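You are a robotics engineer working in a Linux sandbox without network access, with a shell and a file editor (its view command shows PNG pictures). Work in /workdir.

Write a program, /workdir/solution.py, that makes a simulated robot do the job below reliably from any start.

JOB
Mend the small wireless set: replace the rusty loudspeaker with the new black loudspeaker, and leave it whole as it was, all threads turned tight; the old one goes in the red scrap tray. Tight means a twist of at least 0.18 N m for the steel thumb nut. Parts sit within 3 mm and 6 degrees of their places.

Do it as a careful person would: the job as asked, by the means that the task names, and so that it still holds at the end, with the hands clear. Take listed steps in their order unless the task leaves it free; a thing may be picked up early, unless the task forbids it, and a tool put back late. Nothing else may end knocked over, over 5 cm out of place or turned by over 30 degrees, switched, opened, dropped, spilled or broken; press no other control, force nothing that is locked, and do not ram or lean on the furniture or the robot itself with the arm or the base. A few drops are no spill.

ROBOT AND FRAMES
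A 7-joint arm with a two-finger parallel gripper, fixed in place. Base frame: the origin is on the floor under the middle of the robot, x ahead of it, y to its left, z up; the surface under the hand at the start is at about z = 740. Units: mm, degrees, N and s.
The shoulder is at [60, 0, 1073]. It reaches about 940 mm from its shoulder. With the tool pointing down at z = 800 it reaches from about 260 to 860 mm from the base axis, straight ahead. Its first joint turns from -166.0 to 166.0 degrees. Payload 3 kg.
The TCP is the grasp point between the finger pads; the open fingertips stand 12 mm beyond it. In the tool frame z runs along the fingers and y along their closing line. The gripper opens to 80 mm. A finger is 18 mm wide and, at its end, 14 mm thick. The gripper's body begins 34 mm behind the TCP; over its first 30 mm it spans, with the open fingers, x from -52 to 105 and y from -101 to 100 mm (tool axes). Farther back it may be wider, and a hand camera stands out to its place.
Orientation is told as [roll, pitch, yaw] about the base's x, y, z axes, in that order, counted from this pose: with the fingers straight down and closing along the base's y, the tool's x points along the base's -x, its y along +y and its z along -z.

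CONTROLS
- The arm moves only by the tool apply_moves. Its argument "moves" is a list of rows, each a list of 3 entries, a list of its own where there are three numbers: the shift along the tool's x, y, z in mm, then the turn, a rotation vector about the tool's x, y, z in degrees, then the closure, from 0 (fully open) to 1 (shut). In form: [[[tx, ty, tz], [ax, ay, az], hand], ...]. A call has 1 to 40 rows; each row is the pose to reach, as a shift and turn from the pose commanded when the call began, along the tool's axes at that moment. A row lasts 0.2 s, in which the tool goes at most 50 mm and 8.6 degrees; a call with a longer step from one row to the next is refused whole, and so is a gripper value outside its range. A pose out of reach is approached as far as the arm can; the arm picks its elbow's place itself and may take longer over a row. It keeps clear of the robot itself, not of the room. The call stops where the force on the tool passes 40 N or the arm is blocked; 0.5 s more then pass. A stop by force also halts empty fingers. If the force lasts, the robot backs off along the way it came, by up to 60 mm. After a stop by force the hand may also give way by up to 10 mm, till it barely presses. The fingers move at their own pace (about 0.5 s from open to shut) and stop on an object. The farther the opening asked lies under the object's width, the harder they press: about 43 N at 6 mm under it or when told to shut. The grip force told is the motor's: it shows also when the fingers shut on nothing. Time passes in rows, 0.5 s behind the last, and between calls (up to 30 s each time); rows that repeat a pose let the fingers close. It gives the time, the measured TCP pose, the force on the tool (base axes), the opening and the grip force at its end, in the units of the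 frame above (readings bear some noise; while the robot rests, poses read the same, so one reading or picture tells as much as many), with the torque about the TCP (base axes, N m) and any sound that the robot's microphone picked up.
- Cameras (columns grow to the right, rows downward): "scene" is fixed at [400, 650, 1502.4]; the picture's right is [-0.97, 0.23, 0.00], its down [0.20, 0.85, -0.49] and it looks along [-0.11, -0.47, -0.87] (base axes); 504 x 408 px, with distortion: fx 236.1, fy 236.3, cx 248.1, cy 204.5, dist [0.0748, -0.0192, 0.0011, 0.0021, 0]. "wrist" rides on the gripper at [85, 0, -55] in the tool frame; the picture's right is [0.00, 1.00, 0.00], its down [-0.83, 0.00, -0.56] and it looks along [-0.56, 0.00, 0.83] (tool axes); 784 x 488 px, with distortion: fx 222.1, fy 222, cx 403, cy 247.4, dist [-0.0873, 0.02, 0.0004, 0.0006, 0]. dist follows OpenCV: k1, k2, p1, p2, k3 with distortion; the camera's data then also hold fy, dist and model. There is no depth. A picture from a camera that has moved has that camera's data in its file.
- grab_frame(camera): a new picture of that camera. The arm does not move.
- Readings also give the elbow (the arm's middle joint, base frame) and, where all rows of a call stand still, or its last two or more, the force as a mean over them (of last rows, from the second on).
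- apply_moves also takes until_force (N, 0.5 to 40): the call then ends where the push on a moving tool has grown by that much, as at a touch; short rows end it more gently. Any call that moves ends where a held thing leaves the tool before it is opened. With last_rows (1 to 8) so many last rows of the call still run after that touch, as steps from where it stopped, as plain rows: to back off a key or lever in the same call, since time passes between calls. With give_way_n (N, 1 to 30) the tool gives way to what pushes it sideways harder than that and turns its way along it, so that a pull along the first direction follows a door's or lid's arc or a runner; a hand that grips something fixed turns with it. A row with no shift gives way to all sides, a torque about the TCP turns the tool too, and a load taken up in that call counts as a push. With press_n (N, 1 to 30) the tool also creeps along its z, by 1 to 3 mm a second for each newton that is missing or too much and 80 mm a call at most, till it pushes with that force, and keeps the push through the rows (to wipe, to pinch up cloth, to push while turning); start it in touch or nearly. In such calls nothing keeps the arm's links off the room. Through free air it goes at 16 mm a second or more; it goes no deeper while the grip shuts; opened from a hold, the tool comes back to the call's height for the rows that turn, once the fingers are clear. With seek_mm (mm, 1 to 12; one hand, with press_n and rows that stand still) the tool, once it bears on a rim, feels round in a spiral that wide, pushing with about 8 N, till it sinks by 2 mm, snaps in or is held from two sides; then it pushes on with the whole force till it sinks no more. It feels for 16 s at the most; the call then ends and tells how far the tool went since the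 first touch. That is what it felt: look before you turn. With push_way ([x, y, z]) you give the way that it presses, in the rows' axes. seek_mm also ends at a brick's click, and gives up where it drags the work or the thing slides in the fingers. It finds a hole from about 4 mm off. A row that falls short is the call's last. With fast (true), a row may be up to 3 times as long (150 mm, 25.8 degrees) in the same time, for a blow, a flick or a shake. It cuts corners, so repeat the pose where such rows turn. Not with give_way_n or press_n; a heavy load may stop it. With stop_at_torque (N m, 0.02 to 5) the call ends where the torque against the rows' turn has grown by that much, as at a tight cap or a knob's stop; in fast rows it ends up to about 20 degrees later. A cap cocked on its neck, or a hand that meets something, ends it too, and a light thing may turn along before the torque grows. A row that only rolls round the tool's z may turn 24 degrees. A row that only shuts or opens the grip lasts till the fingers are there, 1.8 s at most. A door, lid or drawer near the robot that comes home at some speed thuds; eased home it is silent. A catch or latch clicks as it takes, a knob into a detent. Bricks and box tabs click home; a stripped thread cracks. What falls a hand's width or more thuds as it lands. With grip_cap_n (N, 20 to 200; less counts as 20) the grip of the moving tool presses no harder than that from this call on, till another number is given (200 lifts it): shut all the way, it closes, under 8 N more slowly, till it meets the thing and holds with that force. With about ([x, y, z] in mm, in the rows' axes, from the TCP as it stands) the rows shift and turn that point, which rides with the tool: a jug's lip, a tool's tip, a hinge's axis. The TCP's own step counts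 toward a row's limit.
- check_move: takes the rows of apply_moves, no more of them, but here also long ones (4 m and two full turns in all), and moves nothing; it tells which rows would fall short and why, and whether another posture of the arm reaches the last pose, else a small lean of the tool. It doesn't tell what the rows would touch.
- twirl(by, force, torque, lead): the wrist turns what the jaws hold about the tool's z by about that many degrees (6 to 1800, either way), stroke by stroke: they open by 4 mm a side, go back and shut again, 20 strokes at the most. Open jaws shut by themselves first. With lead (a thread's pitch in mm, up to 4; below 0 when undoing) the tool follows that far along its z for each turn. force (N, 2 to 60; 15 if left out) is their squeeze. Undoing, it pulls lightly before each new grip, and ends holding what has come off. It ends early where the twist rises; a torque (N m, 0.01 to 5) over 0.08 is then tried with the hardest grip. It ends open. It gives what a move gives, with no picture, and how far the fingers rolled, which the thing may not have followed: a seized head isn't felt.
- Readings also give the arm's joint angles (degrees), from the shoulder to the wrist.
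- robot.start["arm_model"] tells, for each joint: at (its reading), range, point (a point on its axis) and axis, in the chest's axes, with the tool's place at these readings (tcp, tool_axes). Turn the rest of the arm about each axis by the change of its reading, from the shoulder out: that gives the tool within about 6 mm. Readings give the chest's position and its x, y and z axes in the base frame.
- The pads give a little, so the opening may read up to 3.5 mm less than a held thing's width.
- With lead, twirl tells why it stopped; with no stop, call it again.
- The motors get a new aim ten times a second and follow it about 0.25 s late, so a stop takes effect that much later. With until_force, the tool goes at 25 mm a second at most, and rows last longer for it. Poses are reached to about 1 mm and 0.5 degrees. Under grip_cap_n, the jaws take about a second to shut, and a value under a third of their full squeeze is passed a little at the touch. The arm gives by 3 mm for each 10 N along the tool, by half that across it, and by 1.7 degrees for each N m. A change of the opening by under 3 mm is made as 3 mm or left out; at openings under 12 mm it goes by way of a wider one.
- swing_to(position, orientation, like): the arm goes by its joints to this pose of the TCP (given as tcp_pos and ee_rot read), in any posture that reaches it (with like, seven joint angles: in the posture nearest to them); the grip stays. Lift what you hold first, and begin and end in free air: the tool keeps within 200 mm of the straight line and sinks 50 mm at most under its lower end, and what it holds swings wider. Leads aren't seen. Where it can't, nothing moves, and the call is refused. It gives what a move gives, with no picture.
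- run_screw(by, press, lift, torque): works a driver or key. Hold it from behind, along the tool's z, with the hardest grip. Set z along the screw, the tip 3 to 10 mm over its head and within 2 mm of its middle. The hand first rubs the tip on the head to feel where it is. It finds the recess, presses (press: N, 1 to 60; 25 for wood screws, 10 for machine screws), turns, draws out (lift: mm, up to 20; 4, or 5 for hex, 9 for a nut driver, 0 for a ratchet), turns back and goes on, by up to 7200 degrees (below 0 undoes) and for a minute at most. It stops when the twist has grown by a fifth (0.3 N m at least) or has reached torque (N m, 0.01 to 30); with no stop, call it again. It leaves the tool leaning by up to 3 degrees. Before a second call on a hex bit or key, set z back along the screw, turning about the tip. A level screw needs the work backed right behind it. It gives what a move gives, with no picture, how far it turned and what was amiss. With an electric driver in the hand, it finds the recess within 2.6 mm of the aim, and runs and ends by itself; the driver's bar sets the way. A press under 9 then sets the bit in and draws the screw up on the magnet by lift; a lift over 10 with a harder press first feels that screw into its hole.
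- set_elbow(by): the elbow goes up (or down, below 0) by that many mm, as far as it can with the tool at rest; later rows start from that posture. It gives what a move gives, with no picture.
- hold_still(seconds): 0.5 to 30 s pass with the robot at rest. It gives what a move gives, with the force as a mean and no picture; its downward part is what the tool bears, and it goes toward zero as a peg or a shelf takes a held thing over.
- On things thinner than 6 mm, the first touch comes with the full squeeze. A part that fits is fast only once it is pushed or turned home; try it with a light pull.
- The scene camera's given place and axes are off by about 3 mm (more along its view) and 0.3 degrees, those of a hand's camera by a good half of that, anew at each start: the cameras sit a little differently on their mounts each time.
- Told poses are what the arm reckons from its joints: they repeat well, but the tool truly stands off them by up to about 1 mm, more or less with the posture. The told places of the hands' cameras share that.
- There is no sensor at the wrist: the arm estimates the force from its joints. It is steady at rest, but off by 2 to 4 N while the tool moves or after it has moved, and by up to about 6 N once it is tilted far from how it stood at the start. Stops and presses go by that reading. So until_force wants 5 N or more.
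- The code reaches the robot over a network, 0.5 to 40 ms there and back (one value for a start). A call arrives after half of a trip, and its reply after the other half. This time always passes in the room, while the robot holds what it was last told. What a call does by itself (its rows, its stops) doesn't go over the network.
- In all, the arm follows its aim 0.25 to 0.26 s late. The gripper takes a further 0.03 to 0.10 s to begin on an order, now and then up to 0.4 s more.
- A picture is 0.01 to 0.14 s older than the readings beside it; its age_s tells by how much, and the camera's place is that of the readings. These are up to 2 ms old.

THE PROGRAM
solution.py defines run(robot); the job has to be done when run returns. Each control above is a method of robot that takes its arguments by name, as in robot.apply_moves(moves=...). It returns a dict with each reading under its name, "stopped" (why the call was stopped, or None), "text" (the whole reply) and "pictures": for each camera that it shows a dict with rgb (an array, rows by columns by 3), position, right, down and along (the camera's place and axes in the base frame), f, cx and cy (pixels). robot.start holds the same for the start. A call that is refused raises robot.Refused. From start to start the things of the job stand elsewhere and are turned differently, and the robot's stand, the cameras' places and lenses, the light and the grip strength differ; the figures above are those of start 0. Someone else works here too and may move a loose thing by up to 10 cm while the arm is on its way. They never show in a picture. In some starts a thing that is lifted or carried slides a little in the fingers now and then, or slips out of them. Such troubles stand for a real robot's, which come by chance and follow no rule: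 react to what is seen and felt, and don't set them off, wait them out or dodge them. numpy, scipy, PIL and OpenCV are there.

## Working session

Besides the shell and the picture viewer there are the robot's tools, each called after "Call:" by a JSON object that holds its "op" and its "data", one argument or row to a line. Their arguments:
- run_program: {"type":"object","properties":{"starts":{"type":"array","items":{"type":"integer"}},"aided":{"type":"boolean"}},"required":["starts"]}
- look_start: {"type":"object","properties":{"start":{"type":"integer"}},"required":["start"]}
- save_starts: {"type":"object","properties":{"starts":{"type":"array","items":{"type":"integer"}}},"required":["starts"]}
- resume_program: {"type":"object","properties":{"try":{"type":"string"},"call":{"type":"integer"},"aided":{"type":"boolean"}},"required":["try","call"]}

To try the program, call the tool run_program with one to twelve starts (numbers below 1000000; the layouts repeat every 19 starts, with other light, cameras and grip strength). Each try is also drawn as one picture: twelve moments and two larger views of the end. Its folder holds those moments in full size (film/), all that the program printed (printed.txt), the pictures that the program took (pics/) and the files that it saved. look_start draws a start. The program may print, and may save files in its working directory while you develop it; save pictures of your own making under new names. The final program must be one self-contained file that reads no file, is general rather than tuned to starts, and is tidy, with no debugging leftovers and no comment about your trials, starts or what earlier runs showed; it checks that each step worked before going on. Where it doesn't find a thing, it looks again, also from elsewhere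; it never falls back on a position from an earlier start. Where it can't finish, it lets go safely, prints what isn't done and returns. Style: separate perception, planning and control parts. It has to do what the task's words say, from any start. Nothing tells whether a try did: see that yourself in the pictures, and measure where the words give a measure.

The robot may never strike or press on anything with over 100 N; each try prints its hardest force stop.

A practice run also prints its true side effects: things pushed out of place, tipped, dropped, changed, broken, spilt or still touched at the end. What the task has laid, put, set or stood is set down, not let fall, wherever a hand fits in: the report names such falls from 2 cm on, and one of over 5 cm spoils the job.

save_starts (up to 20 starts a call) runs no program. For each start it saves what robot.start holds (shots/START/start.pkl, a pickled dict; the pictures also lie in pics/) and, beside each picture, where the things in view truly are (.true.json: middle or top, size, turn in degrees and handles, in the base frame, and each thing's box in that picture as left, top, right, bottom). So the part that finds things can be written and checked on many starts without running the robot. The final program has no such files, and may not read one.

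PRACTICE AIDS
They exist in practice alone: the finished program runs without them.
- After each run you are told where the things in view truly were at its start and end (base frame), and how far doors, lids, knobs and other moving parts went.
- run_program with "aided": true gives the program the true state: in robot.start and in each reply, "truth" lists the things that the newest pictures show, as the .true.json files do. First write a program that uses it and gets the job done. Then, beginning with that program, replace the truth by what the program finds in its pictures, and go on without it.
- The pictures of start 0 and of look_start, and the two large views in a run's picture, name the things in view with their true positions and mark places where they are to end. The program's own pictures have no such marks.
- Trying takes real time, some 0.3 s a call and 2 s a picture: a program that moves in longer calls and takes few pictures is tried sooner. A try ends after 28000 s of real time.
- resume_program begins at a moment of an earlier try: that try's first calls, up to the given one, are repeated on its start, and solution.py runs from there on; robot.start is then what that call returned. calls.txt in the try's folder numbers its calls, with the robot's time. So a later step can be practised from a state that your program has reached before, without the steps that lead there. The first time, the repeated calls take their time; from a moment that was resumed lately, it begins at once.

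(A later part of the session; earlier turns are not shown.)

```bash
cd /workdir; sed -n 1,330p src/f_job.py
```

```text
# =============================================================================
# The job
# =============================================================================

class Lookout:
    """Takes the hand camera to where it can see things."""

    SURVEY_HEIGHT = TABLE + 320

    def __init__(self, robot, arm, scene):
        self.robot, self.arm, self.scene = robot, arm, scene
        self.kinematics = arm.kinematics
        self.camera = WristCamera(robot.start)
        self.tracker = Tracker(scene)

    def look(self):
        return self.camera.view(self.robot.grab_frame(camera="wrist")["pictures"]["wrist"], self.arm.width)

    def look_from(self, position, twist=0.0, pitch=0.0):
        yaw = self.kinematics.polar(position)[1] - twist
        self.arm.travel(self.kinematics.drawn_in(tool_frame(position, yaw, pitch)))
        return self.look()

    def survey(self):
        """Find the set, calibrate the camera on it, then find the tray and the new loudspeaker and map the bench."""
        scene = self.scene
        bearings = [-20, 15, 50]
        if self.kinematics.polar(self.arm.pose[:3, 3])[1] > 15:
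            bearings.reverse()
        self.arm.open(80)
        views = [self.look_from(self.kinematics.place(540, bearing, self.SURVEY_HEIGHT)) for bearing in bearings]
        cover = self._scan(views, COVER, TABLE + SEATS["cover"], 0.55)
        scene.cabinet = scene.add("cabinet", CABINET, raised(cover, -SEATS["cover"]))
        scene.cover = scene.add_seated("back cover", COVER)
        nuts = [scene.add_seated("thumb nut", NUT, side * STUD_U) for side in (-1, 1)]
        self._calibrate()
        for view in views:
            view.camera = view.tool @ self.camera.mount
        self.tracker.learn_colours(views)
        speaker = scene.add("new loudspeaker", NEW_SPEAKER, self._scan(views, NEW_SPEAKER, TABLE, Tracker.SURE))
        scene.tray = scene.add("scrap tray", TRAY, self._scan(views, TRAY, TABLE, Tracker.LIKELY))
        scene.bench = BenchMap(views, self.tracker.palette, scene.things())
        return nuts, speaker

    def _scan(self, views, shape, height, enough):
        """Search the whole bench for a shape, adding views until it is found."""
        further = [(660, 35), (660, 0), (540, -55), (420, 0), (420, 50), (540, 85)]
        sightings = []
        while True:
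            for view in views[len(sightings):]:
                ahead = self.kinematics.place(620, self.kinematics.polar(view.tool[:3, 3])[1], height)
                finder = Finder([view], shape, self.tracker.palette, self.scene.things())
                sightings.append(finder.search(frame(ahead), 380, shape.symmetry / 2)[0])
            if best_of(sightings).rating >= enough:
                return best_of(sightings).pose
            if not further:
                raise Trouble(f"the {shape.name} was not found")
            views.append(self.look_from(self.kinematics.place(*further.pop(0), self.SURVEY_HEIGHT)))

    def _calibrate(self):
        """Look at the cover's slots from all round to learn where the camera sits on the hand."""
        scene = self.scene
        for _ in range(3):
            views = [self.look_from(carry(scene.cabinet.pose, (along, 0, height)), twist, pitch)
                     for along, height, twist, pitch in ((50, 190, 90, 0), (0, 200, 0, -15), (-50, 190, 0, 0),
                                                         (-50, 190, -90, 0), (50, 190, -180, 0), (0, 230, 0, 25))]
            pose = Finder(views[-1:], COVER).search(scene.cover.pose, 140, 30)[0].pose
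            pose = self.camera.calibrate(views, COVER, pose).pose
            sighting = self.camera.calibrate(views, COVER, Finder(views, COVER).in_step(pose).pose)
            scene.place_cabinet(sighting.pose)
            if sighting.rating > 0.78:
                return
            self.camera.mount = self.camera.told_mount
        raise Trouble("the camera could not be calibrated")

    def look_into_cabinet(self):
        """A view from above in which the cabinet shows."""
        self.arm.open(80)
        for height, twist in ((200, 0), (260, -90), (320, 0), (320, 90)):
            before = self.scene.cabinet.pose
            view = self.look_from(carry(before, UP * height), twist, 15)
            if self.tracker.spot_cabinet(view) and gap(before, self.scene.cabinet.pose) < 30:
                return view
        raise Trouble("the cabinet was not found")

    def sees_on_seat(self, part):
        """Whether the part shows on its seat from one of several near viewpoints."""
        for height, twist in ((90, 45), (130, -45), (180, 120)):
            view = self.look_from(carry(self.scene.seat_of(part), UP * height), twist, 15)
            self.tracker.spot_cabinet(view)
            if self.tracker.on_seat(part, view):
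                return True
        return False

    def locate(self, part):
        """Find a part from where the hand is, or else from other viewpoints."""
        if not self.tracker.spot(part, self.look()):
            self.search(part)

    def search(self, part):
        """Look for a part from over where it was last, then from farther round."""
        self.arm.open(80)
        last = part.pose
        centre = last[:3, 3] * (1, 1, 0)
        radius, bearing = self.kinematics.polar(centre)
        viewpoints = [(centre, 210, 0), (centre, 210, -150), (centre, 290, -70), (centre, 290, 70)]
        viewpoints += [(self.kinematics.place(np.clip(radius + outward, 400, 820), bearing + aside, 0), 260, 0)
                       for aside in (0, -20, 20, -40, 40) for outward in (-130, 130)]
        for position, height, twist in viewpoints:
            view = self.look_from(position + UP * (TABLE + height), twist, 15)
            if part.astray:
                self.tracker.spot_cabinet(view)
            if not part.seated:
                part.pose = shifted(part.pose, (position - part.pose[:3, 3]) * (1, 1, 0))
            if self.tracker.spot(part, view, radius=0.8 * height):
                return
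        part.pose = last
        raise Trouble(f"the {part.name} was not found")


class Handler:
    """Picks parts up, puts them down and works them on and off the studs."""

    NUT_TORQUE = 0.28       # N m; well over the 0.18 asked for, since the arm feels torque only roughly
    STROKE = 290.0
    PROBES = [radius * direction(angle) for radius, count in ((0, 1), (1.1, 6), (2.0, 10), (2.9, 12))
              for angle in sorted(wrap(np.arange(count) * 360 / count), key=abs)]

    def __init__(self, arm, scene, lookout, planner):
        self.arm, self.scene, self.lookout, self.planner = arm, scene, lookout, planner
        self.tracker = lookout.tracker
        self.stud_offset = np.zeros(3)      # from where the studs are seen to where they are felt

    # ---- taking -------------------------------------------------------------

    def _reach_for(self, part, grasp):
        """Bring the open fingers round a part; gives up if that is not where it was thought to be."""
        arm, tool, grip = self.arm, grasp.tool, grasp.grip
        in_cabinet = self.scene.over_cabinet(part.pose)
        low = max(TABLE + STUD_TOP + 26 - tool[2, 3], 30) if in_cabinet else 30
        high = TABLE + 220 - tool[2, 3] if in_cabinet else 110
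        planned = part.pose
        away = planned[:3, 2] if part.astray and part.propped else UP
        arm.open(grip.opening)
        for hover in (self.planner.kinematics.drawn_in(raised(tool, high)), shifted(tool, away * low)):
            arm.travel(hover)
            viewpoint = arm.aim
            self.lookout.locate(part)
            change = twist_of(inverse(planned) @ part.pose)
            if arm.aim is not viewpoint or np.linalg.norm(change[:3]) > 8 or np.linalg.norm(change[3:]) > 6:
                return False
        if part.shape.symmetry or part.kind == "speaker":
            tool = part.pose @ inverse(planned) @ tool
        else:
            tool = shifted(tool, carry(part.pose, UP * grip.height) - carry(planned, UP * grip.height))
        if gap(arm.aim, tool) > 1.5:
            arm.move(shifted(tool, away * low))
        touched = arm.feel(shifted(tool, away * 10), 9, step=5)
        if not touched:
            arm.aim = arm.pose
            touched = arm.feel(tool, 9, step=3) and arm.pose[2, 3] > tool[2, 3] + 2
        if touched:
            arm.move(shifted(arm.aim, away * (tool[2, 3] + low - arm.aim[2, 3])))
        return not touched

    def grip(self, part, choose):
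        """Shut the fingers on a part; `choose` plans the grasp."""
        arm = self.arm
        for _ in range(8):
            grasp = choose(part, arm.aim)
            if grasp is None:
                raise Trouble(f"the hand cannot get at the {part.name}")
            part.grip = grasp.grip
            if self._reach_for(part, grasp):
                if arm.shut(part.grip.width):
                    return
                arm.open(part.grip.opening)
                arm.move(raised(arm.aim, 90))
                part.astray = not part.seated
        raise Trouble(f"the {part.name} could not be gripped")

    def take(self, part, choose):
        """Grip a part, free it from the cabinet if it is in there, and lift it."""
        arm = self.arm
        self.grip(part, choose)
        seated, pose = part.seated, part.pose
        if seated and part.kind == "nut":
            pose = self._unscrew(part)
        gripped = arm.aim
        part.in_hand = inverse(arm.pose) @ pose
        part.in_hand = shifted(part.in_hand, (0, -carry(part.in_hand, UP * 0.8 * part.grip.height)[1], 0))
        part.seated = part.astray = False
        if seated and part.kind == "clamp":
            self._level_hand(part)
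        rise = TABLE + STUD_TOP + 12 - lowest(part.shape, arm.pose @ part.in_hand)
        if not self.scene.over_cabinet(pose):
            arm.move(raised(arm.aim, 25))
        elif arm.feel(raised(arm.aim, max(rise, 10)), 14, step=5):
            arm.move(gripped)
            self.let_go()
            raise Trouble(f"the {part.name} does not come free")
        self.tracker.measure_held(self.lookout.look())

    def _level_hand(self, clamp):
        """Raise a clamp on its stud while the hand, which had to tip into the cabinet, comes level."""
        arm = self.arm
        level, pivot = clamp_grip(clamp.pose, tool_angles(arm.aim)[0])
        swing = twist_of(inverse(frame(pivot)) @ level @ inverse(arm.aim) @ frame(pivot))
        clamp.in_hand = inverse(level) @ raised(clamp.pose, -4)
        arm.follow([raised(moved(arm.aim, swing * share, frame(pivot)), (CLAMP_BITE + 11) * share)
                    for share in (1 / 3, 2 / 3, 1)])

    # ---- putting down -------------------------------------------------------

    def lose(self, part):
        """Note that the part is no longer in the fingers."""
        pose = self.arm.pose @ part.in_hand
        part.pose = frame((*pose[:2, 3], TABLE), yaw_of(pose))
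        part.in_hand, part.astray, part.views = None, True, []

    def let_go(self):
        """Open the fingers and draw the hand up."""
        arm, part = self.arm, self.scene.held
        self.lose(part)
        arm.open(part.grip.opening)
        over_studs = TABLE + STUD_TOP + 60 - arm.aim[2, 3] if self.scene.over_cabinet(part.pose) else 0
        arm.move(raised(arm.aim, max(over_studs, 80)))

    def lower_and_let_go(self):
        """Leave the held part on whatever is under it."""
        self.arm.feel(raised(self.arm.aim, TABLE - self.arm.aim[2, 3]), 7, step=4)
        self.let_go()

    def _carry(self, tool):
        self.arm.travel(tool, max(overhang(self.scene.held, pose) for pose in (self.arm.aim, tool)))

    def _lower(self, placing):
        """Lower the held part until it touches; tells whether that was at the right height."""
        arm, part = self.arm, self.scene.held
        tool = placing.tool(part)
        if not arm.feel(raised(tool, 7), 8, step=5):
            arm.feel(raised(tool, -5), 5, step=1.5)
        landed = arm.pose[2, 3] < tool[2, 3] + 5
        if not landed:
            arm.move(raised(tool, 60))
        return landed

    def park(self):
        """Set the held part down on bare bench, as nearly upright as the grip allows."""
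        part, avoid = self.scene.held, []
        for _ in range(6):
            placing = self.planner.parking_place(part, self.arm.aim, avoid)
            if placing is None:
                break
            self._carry(raised(placing.tool(part), 45))
            if not self.tracker.measure_held(self.lookout.look()):
                continue
            if self._lower(placing):
                self.let_go()
                part.astray = not placing.upright
                return self.lookout.locate(part)
            avoid.append((part.shape, placing.spot))
        raise Trouble(f"no place was found for the {part.name}")

    def lay_in_tray(self):
        """Under a leaning hand the loudspeaker lands on its edge, then levels itself between the loosened fingers."""
        arm, part, tray = self.arm, self.scene.held, self.scene.tray
        for _ in range(4):
            before = tray.pose
            placing = self.planner.place_in_tray(part, arm.aim)
            if placing is None:
                raise Trouble("the hand cannot reach into the tray")
            self._carry(raised(placing.tool(part), 85))
            view = self.lookout.look()
            steady = self.tracker.measure_held(view)
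            self.tracker.spot(tray, view)
            if steady and gap(before, tray.pose) < 5 and self._lower(placing):
                if not placing.upright:
                    arm.feel(placing.spot @ placing.attitude @ inverse(part.in_hand), 15, grip_cap_n=20)
                self.let_go()
                part.pose = raised(part.pose, TRAY_FLOOR)
                return
        raise Trouble("the old loudspeaker did not get into the tray")

    # ---- fitting ------------------------------------------------------------

    def insert(self):
        """Bring the held part onto its seat and let it go."""
        arm, scene, part = self.arm, self.scene, self.scene.held
        top = STUD_TOP - SEATS[part.kind]
        for _ in range(4):
            way, before = self.planner.way_to_seat(part, arm.aim), scene.cabinet.pose
            if way is None:
                raise Trouble(f"the hand cannot bring the {part.name} to its seat")
            turn, short = way

            def over_seat(height):
                return raised(turned(scene.seat_of(part), turn), height) @ inverse(part.in_hand)

            self._carry(over_seat(top + 60))
            view = self.lookout.look()
            steady = self.tracker.measure_held(view)
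            self.tracker.spot_cabinet(view)
            if steady and gap(before, scene.cabinet.pose) < 8:
                break
        self._carry(over_seat(top + 12))
        if part.kind == "speaker":
            self._nestle(over_seat)
        elif part.kind == "nut":
            arm.feel(raised(self._thread(over_seat, top), THREAD - 3), 6, step=1.5)
        else:
            tool = self._thread(over_seat, top)
            if not arm.feel(raised(tool, short + 6), 14, step=5):
                arm.feel(raised(tool, short or -4), 7, step=1.5)
        self.let_go()

    def _nestle(self, over_seat):
        """Lower the held loudspeaker and rub it round under a light push, so that it sinks into its rim."""
        arm = self.arm
        if not arm.feel(over_seat(16), 9, step=5):
            self.tracker.measure_held(self.lookout.look())
            arm.settle(over_seat(7))
            arm.feel(over_seat(-4), 6, step=1.5)
        height = arm.pose[2, 3] - over_seat(0)[2, 3]
        if height > 6:
            raise Trouble("something is in the way of the loudspeaker")
        pressed = over_seat(min(height - 1.5, 0))
        arm.follow([shifted(pressed, 2.8 * direction(angle)) for angle in range(0, 361, 24)] + [pressed] * 2)

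    def _thread(self, over_seat, entry):
```

```bash
cd /workdir; sed -n 130,480p src/c_vision.py
```

```text
    def misses(self, lens, to_camera):
        """Pixels by which each edge point misses its edge in the picture."""
        return ((lens.project(carry(to_camera, self.points)) - self.found) * self.normals).sum(axis=1)


def align(views, shape, place, spread, others=(), reaches=(6, 4, 2.5, 1.5, 1.5), start=None):
    """Fit parameters so that the shape's edges meet those in the pictures.

    `place(parameters, view)` gives the shape's pose.  `spread` is how far each
    parameter may be from zero (0 fixes it).  Returns the parameters, the share of
    the visible outline that was found, and the share of the outline that is visible.
    """
    spread = np.asarray(spread, float)
    free = np.flatnonzero(spread)
    values = np.zeros(len(spread)) if start is None else np.array(start, float)
    for reach in reaches:
        traces = [Trace(view, shape, place(values, view), reach, others) for view in views]
        weight = np.concatenate([trace.weight for trace in traces])
        trust = np.concatenate([trace.trust for trace in traces])

        def misses(parameters):
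            return np.concatenate([trace.misses(view.lens, inverse(view.camera) @ place(parameters, view))
                                   for trace, view in zip(traces, views)])

        if weight.sum() < 10:
            return values, 0.0, 0.0
        miss = misses(values)
        slopes = np.array([(misses(values + 0.01 * np.eye(len(values))[k]) - miss) / 0.01 for k in free]).T
        step = np.zeros(len(free))
        for _ in range(4):
            rest = miss + slopes @ step
            pull = 0.4 * weight * trust / (1 + (rest / (0.3 * reach)) ** 2)
            step = -np.linalg.solve(slopes.T * pull @ slopes + np.diag(spread[free] ** -2),
                                    slopes.T @ (pull * miss) + values[free] / spread[free] ** 2)
        values[free] += step
    support = weight * trust * np.exp(-0.5 * ((miss + slopes @ step) / 0.7) ** 2)
    return values, float(support.sum() / weight.sum()), max(trace.shown for trace in traces)


class Palette:
    """Colour classes, judged against the colour of the bench."""

    def __init__(self, bench_colours):
        self.bench = np.median(self.chroma(bench_colours), axis=0)

    @staticmethod
    def chroma(colours):
        logs = np.log(colours + 8.0)
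        return logs[..., ::2] - logs[..., 1:2]

    def likeness(self, name, colours):
        red, blue = np.moveaxis(self.chroma(colours) - self.bench, -1, 0)
        return {"grey": lambda: ramp(blue, 0.10, 0.19) * ramp(blue, 0.7, 0.55) * ramp(red, -0.4, -0.32) * ramp(red, 0.15, 0.05),
                "red": lambda: ramp(red, 0.4, 0.65) * ramp(blue, -0.15, 0.0),
                "rust": lambda: ramp(red, 0.1, 0.3),
                "blue": lambda: ramp(blue, 0.5, 0.7),
                "green": lambda: ramp(red, -0.2, -0.3) * ramp(blue, 0.36, 0.28),
                "bench": lambda: ramp(blue, 0.21, 0.16) * ramp(red, -0.2, -0.14) * ramp(red, 0.28, 0.2)}[name]()

    def agreement(self, views, shape, pose, others):
        """How well the shape's coloured spots are met, from 0 to 1."""
        marks = []
        points = np.array([point for _, point in shape.spots])
        for view in views:
            seen = view.sees(carry(pose, points), others) & ~shape.hides(carry(inverse(pose), view.eye), points, -0.5)
            pixels = view.project(carry(pose, points))[:, None] + np.array(grid((-1, 0, 1), (-1, 0, 1), 0))[:, :2]
            colours = view.sample(pixels).mean(axis=1)
            marks += [self.likeness(name, colours[k]) for k, (name, _) in enumerate(shape.spots) if seen[k]]
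        return float(np.mean(marks)) if marks else 0.5


class Sighting:
    """A pose found for a thing, and a rating from 0 to 1 of how well the pictures bear it out."""

    def __init__(self, pose, rating):
        self.pose, self.rating = pose, rating


def best_of(sightings):
    return max(sightings, key=lambda sighting: sighting.rating, default=Sighting(None, 0.0))


class Finder:
    """Looks for one shape in some views."""

    LEVEL_STEP = 8.0
    ARM_ERROR = np.array([0, 0, 0.4, 0.08, 0.08, 0])      # by how much the arm may misjudge height and tilt

    def __init__(self, views, shape, palette=None, others=()):
        self.views, self.shape, self.palette, self.others = views, shape, palette, others

    def refine(self, pose, spread=None, pivot=None, reaches=(6, 4, 2.5, 1.5, 1.5)):
        """Fit the pose; unless told otherwise the thing may slide and turn on its level."""
        if spread is None:
            spread = (10, 10, 0, 0, 0, 10 if self.shape.symmetry or tilt_of(pose) % 179 > 5 else 0)
        pivot = frame(pose[:3, 3]) if pivot is None else pivot
        twist, support, shown = align(self.views, self.shape, lambda values, _: moved(pose, values, pivot),
                                      np.maximum(spread, self.ARM_ERROR), self.others, reaches)
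        pose = moved(pose, twist * (np.asarray(spread) > 0), pivot)
        rating = support * ramp(shown, 0.0, 0.3)
        if self.shape.spots and self.palette:
            rating *= 0.3 + 0.7 * ramp(self.palette.agreement(self.views, self.shape, pose, self.others), 0.1, 0.7)
        return Sighting(pose, float(rating))

    def askew(self, pose):
        """Fit the pose of a thing that need not lie level."""
        spread = (10, 10, 10, 8, 8, 10 if self.shape.symmetry else 0)
        return self.refine(pose, spread, reaches=(12, 9, 6, 4, 2.5, 1.5, 1.5))

    def in_step(self, pose):
        """The best fit among the shifts by which the outline repeats."""
        return best_of(self.refine(pose @ frame((shift, 0, 0)), reaches=(1.5,)) for shift in self.shape.repeats)

    def leaning(self, sightings):
        """Fit the pose of a thing that may lean steeply, from sightings of it as if it lay level."""
        tips = ((0, 0), (25, 0), (-25, 0), (0, 25), (0, -25))
        best = best_of(self.askew(sighting.pose @ motion((0, 0, 0, *tip, 0))) for sighting in sightings for tip in tips)
        return self.askew(self.in_step(best.pose).pose)

    def search(self, pose, radius, turn=0.0):
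        """The best sightings, first the best, within `radius` and `turn` of the pose."""
        cell = float(np.clip(self.shape.extent / 55, 1.0, 2.5))
        step = min(np.degrees(2.5 * cell / self.shape.extent) * (3 if self.shape.extent < 60 else 1), 15)
        count = int(np.ceil(turn / step))
        poses = [turned(pose, angle) for angle in np.linspace(-turn, turn, 2 * count + 1)]
        guesses = [pose] + [guess for view in self.views for guess in self._sweep(view, poses, radius, cell)]
        return sorted((self.refine(guess) for guess in guesses), key=lambda sighting: -sighting.rating)

    def _sweep(self, view, poses, radius, cell, count=4):
        """Slide each pose over its level and return the places where edges and colours agree best."""
        centre = poses[0][:3, 3] * (1, 1, 0)
        reach, size = int(radius / cell), int(self.shape.extent / cell) + 12
        axis = np.arange(-reach - size, reach + size + 1) * cell
        ground = np.stack([*np.meshgrid(axis, axis), np.zeros((len(axis), len(axis)))], axis=-1) + centre
        layer = lru_cache(maxsize=None)(lambda level, kind: self._layer(view, ground + UP * level, kind))
        scores = np.zeros((len(poses), 2 * reach + 1, 2 * reach + 1), np.float32)
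        for score, pose in zip(scores, poses):
            for kind, points, values in self._features(view, pose):
                levels = np.round(points[:, 2] / self.LEVEL_STEP) * self.LEVEL_STEP
                rays = points - view.eye
                flat = points + rays * ((levels - points[:, 2]) / rays[:, 2])[:, None]
                cells = np.clip(np.round((flat - centre)[:, :2] / cell).astype(int) + size, 0, 2 * size)
                for level in np.unique(levels):
                    mine = levels == level
                    template = np.zeros((2 * size + 1, 2 * size + 1, values.shape[1]), np.float32)
                    np.add.at(template, (cells[mine, 1], cells[mine, 0]), values[mine])
                    score += cv2.matchTemplate(layer(level, kind), template, cv2.TM_CCORR)
        best, which = scores.max(axis=0), scores.argmax(axis=0)
        guesses = []
        for _ in range(count):
            row, column = np.unravel_index(best.argmax(), best.shape)
            guesses.append(shifted(poses[which[row, column]], ((column - reach) * cell, (row - reach) * cell, 0)))
            cv2.circle(best, (int(column), int(row)), 4, -9.0, -1)
        return guesses

    def _features(self, view, pose):
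        """What a sweep compares: edge directions, edge signs and colours, each with its weight."""
        eye = carry(inverse(pose), view.eye)
        rows = self.shape.outline(eye)
        points = carry(pose, rows[:, :3])
        rays = points - view.eye
        tangent, brighter = (rows[:, k:k + 3] @ pose[:3, :3].T for k in (3, 6))
        tangent, brighter = ((way - rays * way[:, 2:] / rays[:, 2:])[:, :2] for way in (tangent, brighter))
        weight = np.minimum(np.linalg.norm(tangent, axis=1), 1) * rows[:, 9]
        x, y = unit(tangent).T
        sign = np.sign(y * brighter[:, 0] - x * brighter[:, 1])
        values = np.c_[(y * y - x * x) * (sign == 0), -2 * x * y * (sign == 0), y * sign, -x * sign]
        yield "edges", points, values * (weight / weight.sum())[:, None]
        if self.shape.spots and self.palette:
            spots = [(name, point) for name, point in self.shape.spots]
            points = np.array([point for _, point in spots])
            seen = ~self.shape.hides(eye, points, -0.5)
            for colour in {name for name, _ in spots}:
                mine = seen & [name == colour for name, _ in spots]
                yield colour, carry(pose, points[mine]), np.full((mine.sum(), 1), 0.5 / max(seen.sum(), 1))

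    def _layer(self, view, points, kind):
        """The picture laid out on a level plane, as edge directions or as likeness to a colour."""
        colours = cv2.GaussianBlur(view.sample(view.project(points)), (0, 0), 0.8)
        shown = view.shows(points).astype(np.float32)
        if kind != "edges":
            return (self.palette.likeness(kind, colours) * shown).astype(np.float32)
        logs = np.log(colours + 15)
        x, y = (cv2.Sobel(logs, cv2.CV_32F, k, 1 - k) / 8 for k in (1, 0))
        parts = [(x * x - y * y).mean(axis=2), (2 * x * y).mean(axis=2), x.mean(axis=2), y.mean(axis=2),
                 (x * x + y * y).mean(axis=2)]
        first, second, along_x, along_y, energy = (cv2.GaussianBlur(part, (0, 0), 0.8) for part in parts)
        energy = energy + 0.035 ** 2
        return np.dstack([first / energy, second / energy, along_x / np.sqrt(energy),
                          along_y / np.sqrt(energy)]) * shown[..., None]


class WristCamera:
    """Turns the robot's replies into views and knows where the camera really sits on the hand."""

    def __init__(self, start):
        told = camera_pose(start["pictures"]["wrist"])
        self.told_mount = inverse(tool_frame(start["tcp_pos"], *start["ee_rot"][::-1])) @ told
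        self.mount = self.told_mount

    def view(self, picture, finger_width):
        tool = camera_pose(picture) @ inverse(self.told_mount)
        return View(picture, tool @ self.mount, tool, [(hand_shape(round(finger_width)), tool)])

    def calibrate(self, views, shape, pose):
        """Correct the mount from views of one thing at rest; returns the thing's sighting."""
        pivot = frame(pose[:3, 3])

        def place(values, view):
            return moved(moved(pose, values[:6], pivot), values[6:], view.camera)

        spread = (10, 10, 0.3, 0.02, 0.02, 5, 3, 3, 4, 0.3, 0.3, 0.3)
        values, support, _ = align(views, shape, place, spread, reaches=(8, 6, 4, 2.5, 1.5, 1.5))
        self.mount = self.mount @ inverse(motion(values[6:]))
        for view in views:
            view.camera = view.tool @ self.mount
        return Sighting(moved(pose, values[:6], pivot), support)


def read_label(view, pose):
    """A loudspeaker's pose, turned as the two lines of writing on its label run; the upper line is the longer."""
    x, y = np.meshgrid(*[np.arange(-18, 18.01, 0.25)] * 2)
    if not view.sees(carry(pose, around(13, 48))).all():
        return Sighting(pose, 0.0)
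    grey = view.sample(view.project(carry(pose, np.dstack([x, y, np.full_like(x, 48)])))).mean(axis=2)
    grey = cv2.GaussianBlur(grey, (0, 0), 2)
    paper = cv2.morphologyEx(grey, cv2.MORPH_CLOSE, cv2.getStructuringElement(cv2.MORPH_ELLIPSE, (27, 27)))
    ink = ((1 - grey / (paper + 1)) * ramp(np.hypot(x, y), 16, 15)).astype(np.float32)
    lines = sum(np.exp(-0.5 * ((y - row) / 1.4) ** 2) * ramp(np.abs(x), half + 1.5, half - 1.5)
                for row, half in ((4, 12.5), (-5, 7.5)))[8:-8, 8:-8].astype(np.float32)

    def match(angle):
        upright = cv2.warpAffine(ink, cv2.getRotationMatrix2D((72, 72), float(angle), 1), ink.shape)
        return cv2.matchTemplate(upright, lines, cv2.TM_CCOEFF_NORMED).max()

    rough = max(range(0, 360, 4), key=match)
    angle = max(rough + np.arange(-4, 4.1, 0.5), key=match)
    return Sighting(pose @ frame(yaw=angle), float(match(angle)))


class BenchMap:
    """Where the bench is bare, and where unknown things stand on it."""

    CELL = 5.0
    AXIS = np.arange(-1000, 1000, CELL)

    def __init__(self, views, palette, known):
        self.points = np.stack(np.broadcast_arrays(*np.meshgrid(self.AXIS, self.AXIS), TABLE), axis=-1)
        seen, plain, tan = (np.zeros(self.points.shape[:2]) for _ in range(3))
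        for view in views:
            near = view.shows(self.points) & (np.linalg.norm(self.points - view.eye, axis=-1) < 800)
            near[near] = view.sees(self.points[near], known, grow=10)
            colours = cv2.GaussianBlur(view.sample(view.project(self.points)), (0, 0), 0.7)
            bench = palette.likeness("bench", colours)
            seen += near
            tan += near * (bench > 0.5)
            plain += near * (bench + palette.likeness("green", colours) > 0.5)
        footprints = np.zeros(seen.shape, bool)
        for shape, pose in known:
            footprints |= self.footprint(shape, pose, 14)
        on_top = self._behind_front_edge(np.where(seen > 0, 2 * plain / np.maximum(seen, 1) - 1, 0))
        kernel = np.ones((2, 2), np.uint8)
        taken = (seen > 0) & (plain <= 0.5 * seen) & ~footprints
        taken = cv2.morphologyEx(taken.astype(np.uint8), cv2.MORPH_OPEN, kernel) > 0
        cluttered = taken & (cv2.erode(on_top.astype(np.uint8), np.ones((7, 7))) > 0)
        aloof = cv2.distanceTransform((~cluttered).astype(np.uint8), cv2.DIST_L2, 5) * self.CELL > 27
        self.bare = on_top & ~taken & aloof & (footprints | (seen > 0))
        self.mat = self.bare & (tan <= 0.5 * seen) & ~footprints
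        self.clutter = np.vstack([self.points[cluttered][::2] + UP * height for height in (15, 45, 75, 105)])

    def _behind_front_edge(self, plainness):
        """The side of the straight line, next to the robot, where floor gives way to bench."""
        near = (plainness != 0) & (np.linalg.norm(self.points[..., :2], axis=-1) < 800)
        points, marks = self.points[near], plainness[near]
        edges = np.arange(100, 700, self.CELL)
        best = (-np.inf, 0, 0)
        for angle in np.arange(-90, 90, 0.5):
            sums = np.histogram(points @ direction(angle), bins=edges, weights=marks)[0]
            steps = np.convolve(sums, [1] * 6 + [-1] * 6, "same")
            best = max(best, (steps.max(), angle, edges[steps.argmax()]))
        _, self.facing, self.front = best
        return self.points @ direction(self.facing) > self.front + self.CELL

    def holds(self, pose):
        """Whether the pose is over the bench."""
        return pose[:3, 3] @ direction(self.facing) > self.front - 10

    def footprint(self, shape, pose, margin=0.0):
        mask = np.zeros(self.points.shape[:2], np.uint8)
        corners = (carry(pose, shape.corners)[:, :2] - self.AXIS[0]) / self.CELL
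        hull = cv2.convexHull(np.round(corners).astype(np.int32))
        cv2.fillConvexPoly(mask, hull, 1)
        cv2.polylines(mask, [hull], True, 1, max(1, round(2 * margin / self.CELL)))
        return mask > 0


class Tracker:
    """Brings the scene up to date from views."""

    SURE, LIKELY = 0.62, 0.45       # ratings at which a sighting is taken at once, or for want of a better one
    PLAIN = 0.8                     # rating at which even a fallen part is not sought further
    LEGIBLE = 0.8

    def __init__(self, scene):
        self.scene = scene
        self.palette = None

    def finder(self, views, part):
        scene = self.scene
        held = scene.held
        if held not in (None, part):
            for view in views:
                view.blockers[1:] = [(held.shape, view.tool @ held.in_hand)]
        if part is scene.cabinet:
            return Finder(views, CLOSED_CABINET if scene.cover.seated else CABINET)
        return Finder(views, part.shape, self.palette, scene.things(part))

    def learn_colours(self, views):
        """Take the bench's colour from round the cabinet."""
        scene = self.scene
        border = carry(scene.cabinet.pose, [point for radius in (170, 190, 210) for point in around(radius, 0, 60)])
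        self.palette = Palette(np.vstack([view.sample(view.project(border)[None])[0][view.sees(border, scene.things())]
                                          for view in views]))

    def spot_cabinet(self, view):
        """Update the cabinet's pose, if it shows; while the cover is on, its slots lead the search."""
        scene = self.scene
        known, rim = scene.cabinet.pose, self.finder([view], scene.cabinet)

        def search(radius, turn):
            if not scene.cover.seated:
                return rim.search(known, radius, turn)
            covers = self.finder([view], scene.cover).search(scene.seat_of(scene.cover), radius, turn)
            rims = [rim.refine(cover.pose @ inverse(scene.cover.seat), (1, 1, 0, 0, 0, 0.5), reaches=(3, 2, 1.5))
                    for cover in covers]
            return [Sighting(edge.pose, (cover.rating + edge.rating) / 2) for cover, edge in zip(covers, rims)]

        def merit(sighting):
            return sighting.rating - 0.08 * (gap(sighting.pose, known) > 4)

        best = max(search(25, 3), key=merit)
        if merit(best) < 0.72:
            best = max([best] + search(140, 45), key=merit)
        if merit(best) >= self.SURE:
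            scene.place_cabinet(best.pose)
        return merit(best) >= self.SURE

    def follow_cabinet(self, view):
        """Follow the small shifts that the cabinet makes when it is worked on."""
        cabinet = self.scene.cabinet
```

```bash
cd /workdir; sed -n 480,610p src/c_vision.py; sed -n 330,600p src/f_job.py
```

```text
        cabinet = self.scene.cabinet
        sighting = self.finder([view], cabinet).refine(cabinet.pose, (0.5, 0.5, 0, 0, 0, 0.2), reaches=(4, 2.5, 1.5))
        if sighting.rating >= self.LIKELY:
            self.scene.place_cabinet(sighting.pose)

    def on_seat(self, part, view):
        """Whether the part shows on its seat; a nut may stand anywhere on its thread."""
        seat, finder = self.scene.seat_of(part), self.finder([view], part)
        if part.kind == "nut":
            sighting = best_of(finder.refine(raised(seat, rise), (0.7, 0.7, 3, 0, 0, 0)) for rise in (0, 3, THREAD))
        else:
            rock = 0 if part.kind == "clamp" else 1.5
            lift, turn = (0, 0) if part.kind == "speaker" else (1.5, 1 if part.shape.symmetry else 0)
            sighting = finder.refine(seat, (1.5, 1.5, lift, rock, rock, turn))
        offset = twist_of(inverse(seat) @ sighting.pose)
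        travel = THREAD if part.kind == "nut" else 0.0
        rocks = 5.5 if part.kind == "shelf" else 2.5
        if (sighting.rating < (self.SURE if part.astray else self.LIKELY) or np.hypot(*offset[:2]) > 2.7
                or not -2.5 < offset[2] < travel + 2.5 or np.linalg.norm(offset[3:]) > rocks):
            return False
        part.pose, part.seated, part.astray = sighting.pose, True, False
        return True

    def spot(self, part, view, radius=130):
        """Update a part's pose, if it shows in the view."""
        if part.seated:
            cabinet_shows = self.spot_cabinet(view)
            found = self.on_seat(part, view) or cabinet_shows
        else:
            found = part.astray and self._may_be_seated(part) and self.on_seat(part, view)
            found = found or self._spot_loose(part, view, radius)
        if found and part.kind == "speaker":
            part.pose = self._by_label(part.pose, view)
        return found

    def _may_be_seated(self, part):
        return part.seat is not None and gap(part.pose, self.scene.seat_of(part)) < 200

    def _spot_loose(self, part, view, radius):
        finder = self.finder([view], part)
        found = finder.search(part.pose, 20, 10 if part.shape.symmetry or part.toppled else 0)
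        if part.astray and part.propped:
            found.append(finder.askew(part.pose))
        found.append(finder.in_step(best_of(found).pose))
        found = [sighting for sighting in found if self._plausible(part, sighting)]
        if best_of(found).rating < self.SURE:
            shaded = Finder([view], part.shape, None, finder.others).refine(part.pose)     # colours fail in shadow
            found += [shaded] if gap(shaded.pose, part.pose) < 4 else []
        enough = self.SURE if not part.astray else np.inf if part.small else self.PLAIN
        further = self._search_round(part, finder, radius)
        while best_of(found).rating < enough and (more := next(further, None)) is not None:
            found += [sighting for sighting in more if self._plausible(part, sighting)]
        if best_of(found).rating < self.LIKELY:
            return False
        part.pose = (self._by_all_views(part, view, found) if part.astray and part.small else best_of(found)).pose
        return True

    def _search_round(self, part, finder, radius):
        """Lists of sightings, one for each way in which a part can lie near where it was last known to be."""
        shape = part.shape
        floors = [0.0]
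        if part.astray and gap(part.pose, self.scene.cabinet.pose) < radius + 150:
            floors += {"nut": [SEATS["nut"]], "clamp": [SEATS["speaker"]], "speaker": [SEATS["speaker"] + 3, RIM_TOP],
                       "shelf": [SEATS["shelf"] + 10, STUD_TOP], "cover": [RIM_TOP, STUD_TOP]}[part.kind]
        fallen = part.astray and not part.small
        for floor, tilt in product(floors + [45.0] * fallen, shape.tilts):
            guess = frame((*part.pose[:2, 3], TABLE + floor), yaw_of(part.pose)) @ shape.resting(tilt)
            found = finder.search(guess, radius, 180 if tilt % 180 else shape.symmetry / 2)
            yield found
            if fallen:
                leaning = finder.leaning(found[:2])
                yield [Sighting(leaning.pose, leaning.rating - 0.08)]

    def _plausible(self, part, sighting):
        """A part lies on the bench or the cabinet unless it shows clearly elsewhere, and not where its twin is."""
        scene, pose = self.scene, sighting.pose
        low = carry(pose, part.shape.corners)[:, 2].min() - TABLE
        if low < -4 or not scene.bench.holds(pose):
            return False
        if scene.over_cabinet(pose) != (low > 7) and (part.small or sighting.rating < self.SURE):
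            return False
        return not any(other.shape is part.shape and np.linalg.norm(pose[:3, 3] - other.pose[:3, 3]) < 18
                       for other in scene.parts if other is not part)

    def _by_all_views(self, part, view, sightings):
        """From above a small part looks much the same either way up, so earlier views of it help to decide."""
        def apart(first, second):
            return np.linalg.norm(carry(first, UP * 8) - carry(second, UP * 8))

        best = best_of(sightings)
        part.views = [*part.views[-3:], view] if apart(best.pose, part.pose) < 10 else [view]
        finder = self.finder(part.views, part)
        rivals = [rival for rival in sightings if apart(rival.pose, best.pose) < 10 and rival.rating > best.rating - 0.15]
        return max(rivals, key=lambda rival: rival.rating + len(part.views) * finder.refine(rival.pose).rating)

    def _by_label(self, pose, view):
        sighting = read_label(view, pose)
        return sighting.pose if sighting.rating > self.LEGIBLE else pose

    def measure_held(self, view):
        """Update where the held part sits between the fingers; tells whether it has stayed as it was."""
        part = self.scene.held
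        before = part.in_hand
        finder = Finder([view], part.shape, others=[(CABINET, self.scene.cabinet.pose)])
        pose = view.tool @ part.in_hand
        pads = frame(carry(view.tool, (0, 0, 6)), tool_angles(view.tool)[0])
        turn = {"cover": 8, "shelf": 0.5}.get(part.kind, 0)
        best = finder.refine(pose, (2, 0.5, 0.4, 0.3, 0.7, turn), pads)
        if best.rating < 0.75:
            starts = [moved(pose, (0, 0, -slide, 0, tip, 0), pads) for slide in (0, 4, 8) for tip in (0, -8, 8)]
            starts += [shifted(pose, pads[:3, 0] * slide) for slide in (-6, 6)]
            if part.kind == "cover":
                starts += [turned(raised(pose, -slide), angle) for slide in (0, 5) for angle in (-8, -4, 4, 8)]
            loose = best_of(finder.refine(start, (4, 0.5, 4, 0.5, 5, turn), pads, (9, 6, 4, 2.5, 1.5, 1.5))
                            for start in starts)
            if loose.rating > best.rating + 0.06:
                best = loose
        if best.rating >= 0.35:
            pose = self._by_label(best.pose, view) if part.kind == "speaker" else best.pose
            part.in_hand = inverse(view.tool) @ pose
        return bool(np.abs(twist_of(inverse(before) @ part.in_hand)).max() < 4)


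    def _thread(self, over_seat, entry):
        """Feel the held part over the ends of the studs, in widening rings; returns the tool's pose at the seat."""
        arm = self.arm
        inward = frame(yaw=arm.kinematics.polar(arm.aim[:3, 3])[1] + 180)
        for number, probe in enumerate(carry(inward, self.PROBES)):
            if number % 3 == 0:
                view = self.lookout.look()
                if not self.tracker.measure_held(view):
                    break
                self.tracker.follow_cabinet(view)
            tool = shifted(over_seat(0), self.stud_offset + probe)
            arm.settle(raised(tool, entry + 3))
            arm.feel(raised(tool, entry - 6), 6, step=1.5)
            if arm.pose[2, 3] < tool[2, 3] + entry - 2.8:
                self.stud_offset = np.clip(self.stud_offset + 0.6 * probe, -1.2, 1.2)
                return tool
            arm.move(raised(arm.aim, 10))
        raise Trouble(f"the {self.scene.held.name} does not go onto its seat")

    # ---- nuts ---------------------------------------------------------------

    def _rise(self, nut):
        return nut.pose[2, 3] - self.scene.seat_of(nut)[2, 3]

    def _stroke(self, nut, way, **options):
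        """Turn the gripped nut as far as the wrist goes, following its thread; returns the turns made and whether it stopped."""
        angle = float(np.clip(way * self.STROKE, *self.arm.roll_room()))
        rise = self._rise(nut)
        turn, stopped = self.arm.roll(angle, rise - np.clip(rise - angle / 360, 0, THREAD), **options)
        nut.pose = raised(nut.pose, np.clip(rise - turn / 360, 0, THREAD) - rise)
        return abs(turn) / 360, stopped

    def _wind_back(self, nut, way):
        """Open the fingers, roll them back for the next stroke and centre them on the nut anew."""
        arm = self.arm
        arm.open(38)
        arm.roll(float(np.clip(-way * self.STROKE, *arm.roll_room())))
        self.tracker.spot(nut, self.lookout.look())
        target = tool_frame(carry(nut.pose, UP * nut.grip.height), tool_angles(arm.aim)[0])
        if gap(target, arm.aim) > 8:
            raise Trouble("the cabinet has moved under the hand")
        arm.move(target)

    def _unscrew(self, nut):
        """Turn the gripped nut until a light pull lifts it; returns its pose then."""
        turns = self._loosen(nut)
        nut.grip = GRIPS["nut"]
        while turns < 2 * THREAD:
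            self._grip_anew(nut)
            turns += self._stroke(nut, -1)[0]
            if turns > THREAD and self._comes_up():
                return frame(carry(self.arm.pose, UP * nut.grip.height))
        raise Trouble("a thumb nut does not come off")

    def _loosen(self, nut):
        """Twist the gripped nut until it turns lightly; returns the turns made.

        A nut that binds harder than the pads can twist still gives way slowly under a lasting twist.
        """
        turns = self._stroke(nut, -1)[0]
        for _ in range(15):
            self._grip_anew(nut)
            turned, binds = self._stroke(nut, -1, stop_at_torque=self.NUT_TORQUE)
            if not binds:
                return turns + turned
            turns = 0.0
            self._stroke(nut, -1, step=1)
        raise Trouble("a thumb nut does not come loose")

    def _grip_anew(self, nut):
        self._wind_back(nut, -1)
        if not self.arm.shut(nut.grip.width):
            raise Trouble("a thumb nut is not between the fingers")

    def _comes_up(self):
        """Pull lightly, and twice: the first pull may end merely because a side load eases."""
        return not all(self.arm.feel(raised(self.arm.aim, 12), 6, step=1.5) for _ in range(2))

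    def screw_down(self, nut):
        """Turn a nut that rests on its stud down and tight."""
        arm, grip = self.arm, TWIST
        self.grip(nut, self.planner.grasp_on_seat)
        for _ in range(20):
            _, stopped = self._stroke(nut, 1, stop_at_torque=self.NUT_TORQUE, grip_cap_n=22)
            self._wind_back(nut, 1)
            if stopped and self._tighten():
                arm.open(grip.opening)
                arm.move(raised(arm.aim, 40))
                if self.tracker.on_seat(nut, self.lookout.look()) and self._rise(nut) < THREAD / 2:
                    return
                break
            if not arm.shut(grip.width, 22):
                break
        raise Trouble("a thumb nut is not tight")

    def _tighten(self):
        """Twist the nut with the hardest grip, then feel twice that it holds the torque."""
        arm = self.arm
        if not arm.shut(TWIST.width):
            return False
        arm.roll(30, step=6)
        for _ in range(2):
            arm.open(32)
            if not (arm.shut(TWIST.width) and arm.roll(48, step=6, stop_at_torque=self.NUT_TORQUE)[1]):
                return False
        return True


class Job:
    """The steps of the repair.  Each can be begun again from wherever a mishap has left its part."""

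    ATTEMPTS = 6

    def __init__(self, robot):
        kinematics = Kinematics(robot.start)
        self.scene = Scene()
        self.arm = Arm(robot, kinematics)
        self.lookout = Lookout(robot, self.arm, self.scene)
        self.tracker = self.lookout.tracker
        self.planner = Planner(self.scene, kinematics)
        self.handler = Handler(self.arm, self.scene, self.lookout, self.planner)
        self.nuts = self.shelf = self.clamps = self.old = self.new = None

    def stages(self):
        return [("find the set, the new loudspeaker and the tray", self.survey),
                ("take off the thumb nuts and the back cover", self.open_back),
                ("take out the shelf and the clamps", self.clear_inside),
                ("lay the old loudspeaker in the scrap tray", lambda: self.persist(self.scrap, self.old)),
                ("fit the new loudspeaker", lambda: self.persist(self.fit, self.new)),
                ("put back the clamps, the shelf and the back cover", self.refill),
                ("turn the thumb nuts tight", self.close_back),
                ("check the result", self.inspect)]

    def survey(self):
        self.nuts, self.new = self.lookout.survey()

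    def open_back(self):
        for part in (*self.nuts, self.scene.cover):
            self.persist(self.put_aside, part)

    def clear_inside(self):
        """The new loudspeaker and the shelf are to sit turned as the old one and the shelf sit now."""
        scene = self.scene
        view = self.lookout.look_into_cabinet()
        self.shelf = scene.add_seated("shelf", SHELF)
        finder = self.tracker.finder([view], self.shelf)
        turn = max((0, 180), key=lambda turn: finder.askew(turned(self.shelf.pose, turn)).rating)
        self.shelf.seat, self.shelf.pose = turned(self.shelf.seat, turn), turned(self.shelf.pose, turn)
        self.persist(self.put_aside, self.shelf)
        self.clamps = [scene.add_seated("clamp", CLAMP, side * STUD_U) for side in (-1, 1)]
        self.old = scene.add_seated("old loudspeaker", OLD_SPEAKER)
        self.tracker.spot(self.old, self.lookout.look_into_cabinet())
        self.old.seat = self.new.seat = turned(self.old.seat, yaw_of(self.old.pose) - yaw_of(scene.cabinet.pose))
        for clamp in self.clamps:
            self.persist(self.put_aside, clamp)

    def refill(self):
        for part in (*self.clamps, self.shelf, self.scene.cover):
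            self.persist(self.fit, part)

    def close_back(self):
        for nut in self.nuts:
            self.persist(self.fasten, nut)

    def inspect(self):
        self.lookout.search(self.old)
        self.persist(self.scrap, self.old)
        view = self.lookout.look_into_cabinet()
        for part in (self.scene.cover, *self.nuts):
            if not (self.tracker.on_seat(part, view) or self.lookout.sees_on_seat(part)):
                raise Trouble(f"the {part.name} does not show on its seat")

    # ---- steps for one part -------------------------------------------------

    def persist(self, step, part):
        """Do a step, sorting things out and beginning again when it goes wrong."""
        for attempt in range(self.ATTEMPTS):
            try:
                if attempt:
                    self.regroup(part)
                return step(part)
            except Trouble as trouble:
                if isinstance(trouble, Dropped) and self.scene.held:
                    self.handler.lose(part)
                if attempt == self.ATTEMPTS - 1:
                    raise

    def regroup(self, part):
        """Get the hand empty and clear, and see where the part is."""
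        self.withdraw()
        if self.scene.held:
            self.handler.park()
        else:
            part.seated, part.astray = False, True
            self.lookout.search(part)

    def withdraw(self):
        """Draw the hand straight up, with what it holds."""
        arm, part = self.arm, self.scene.held
        arm.aim = arm.pose
        if part is None:
            arm.open(max(arm.width + 8, 20) if arm.width < 72 else 80)
        rise = Arm.CLEAR + (30 if part is None else overhang(part, arm.aim)) - arm.aim[2, 3]
        if rise > 0:
            arm.feel(raised(arm.aim, rise), 20, step=5)

    def put_aside(self, part):
        if part.propped or self.scene.over_cabinet(part.pose):
            self.handler.take(part, self.planner.any_grasp)
            self.handler.park()

    def scrap(self, part):
        scene = self.scene
        self.lookout.search(scene.tray)
        if not scene.in_tray(part):
            self.handler.take(part, self.planner.any_grasp)
            self.handler.lay_in_tray()
            self.lookout.locate(part)
            self.lookout.locate(scene.tray)
            if not scene.in_tray(part):
                raise Trouble(f"the {part.name} does not lie in the tray")

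    def fit(self, part):
        if part.seated:
            return
        for _ in range(5):
            if self.planner.grasp_for_fitting(part, self.arm.aim) is not None:
                break
            self.handler.take(part, self.planner.any_grasp)
            self.handler.park()
        self.handler.take(part, self.planner.grasp_for_fitting)
        self.handler.insert()
        self.lookout.locate(part)
        if not part.seated:
            raise Trouble(f"the {part.name} does not sit right")

    def fasten(self, nut):
        self.fit(nut)
        self.handler.screw_down(nut)

    def give_up(self):
        """Leave nothing in the fingers and the hand clear."""
        for action in (self.withdraw, self.handler.park, self.handler.lower_and_let_go, self.withdraw):
            try:
                if self.scene.held or action == self.withdraw:
                    action()
            except Trouble:
                if self.scene.held and not self.arm.holding:
                    self.handler.lose(self.scene.held)


def run(robot):
    job = Job(robot)
    stages = job.stages()
    for number, (_, stage) in enumerate(stages):
        try:
            stage()
        except (Trouble, robot.Refused) as trouble:
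            job.give_up()
            print(f"Stopped: {trouble}.  Not done: " + "; ".join(name for name, _ in stages[number:]) + ".")
            return
    print("The set is mended.")
```

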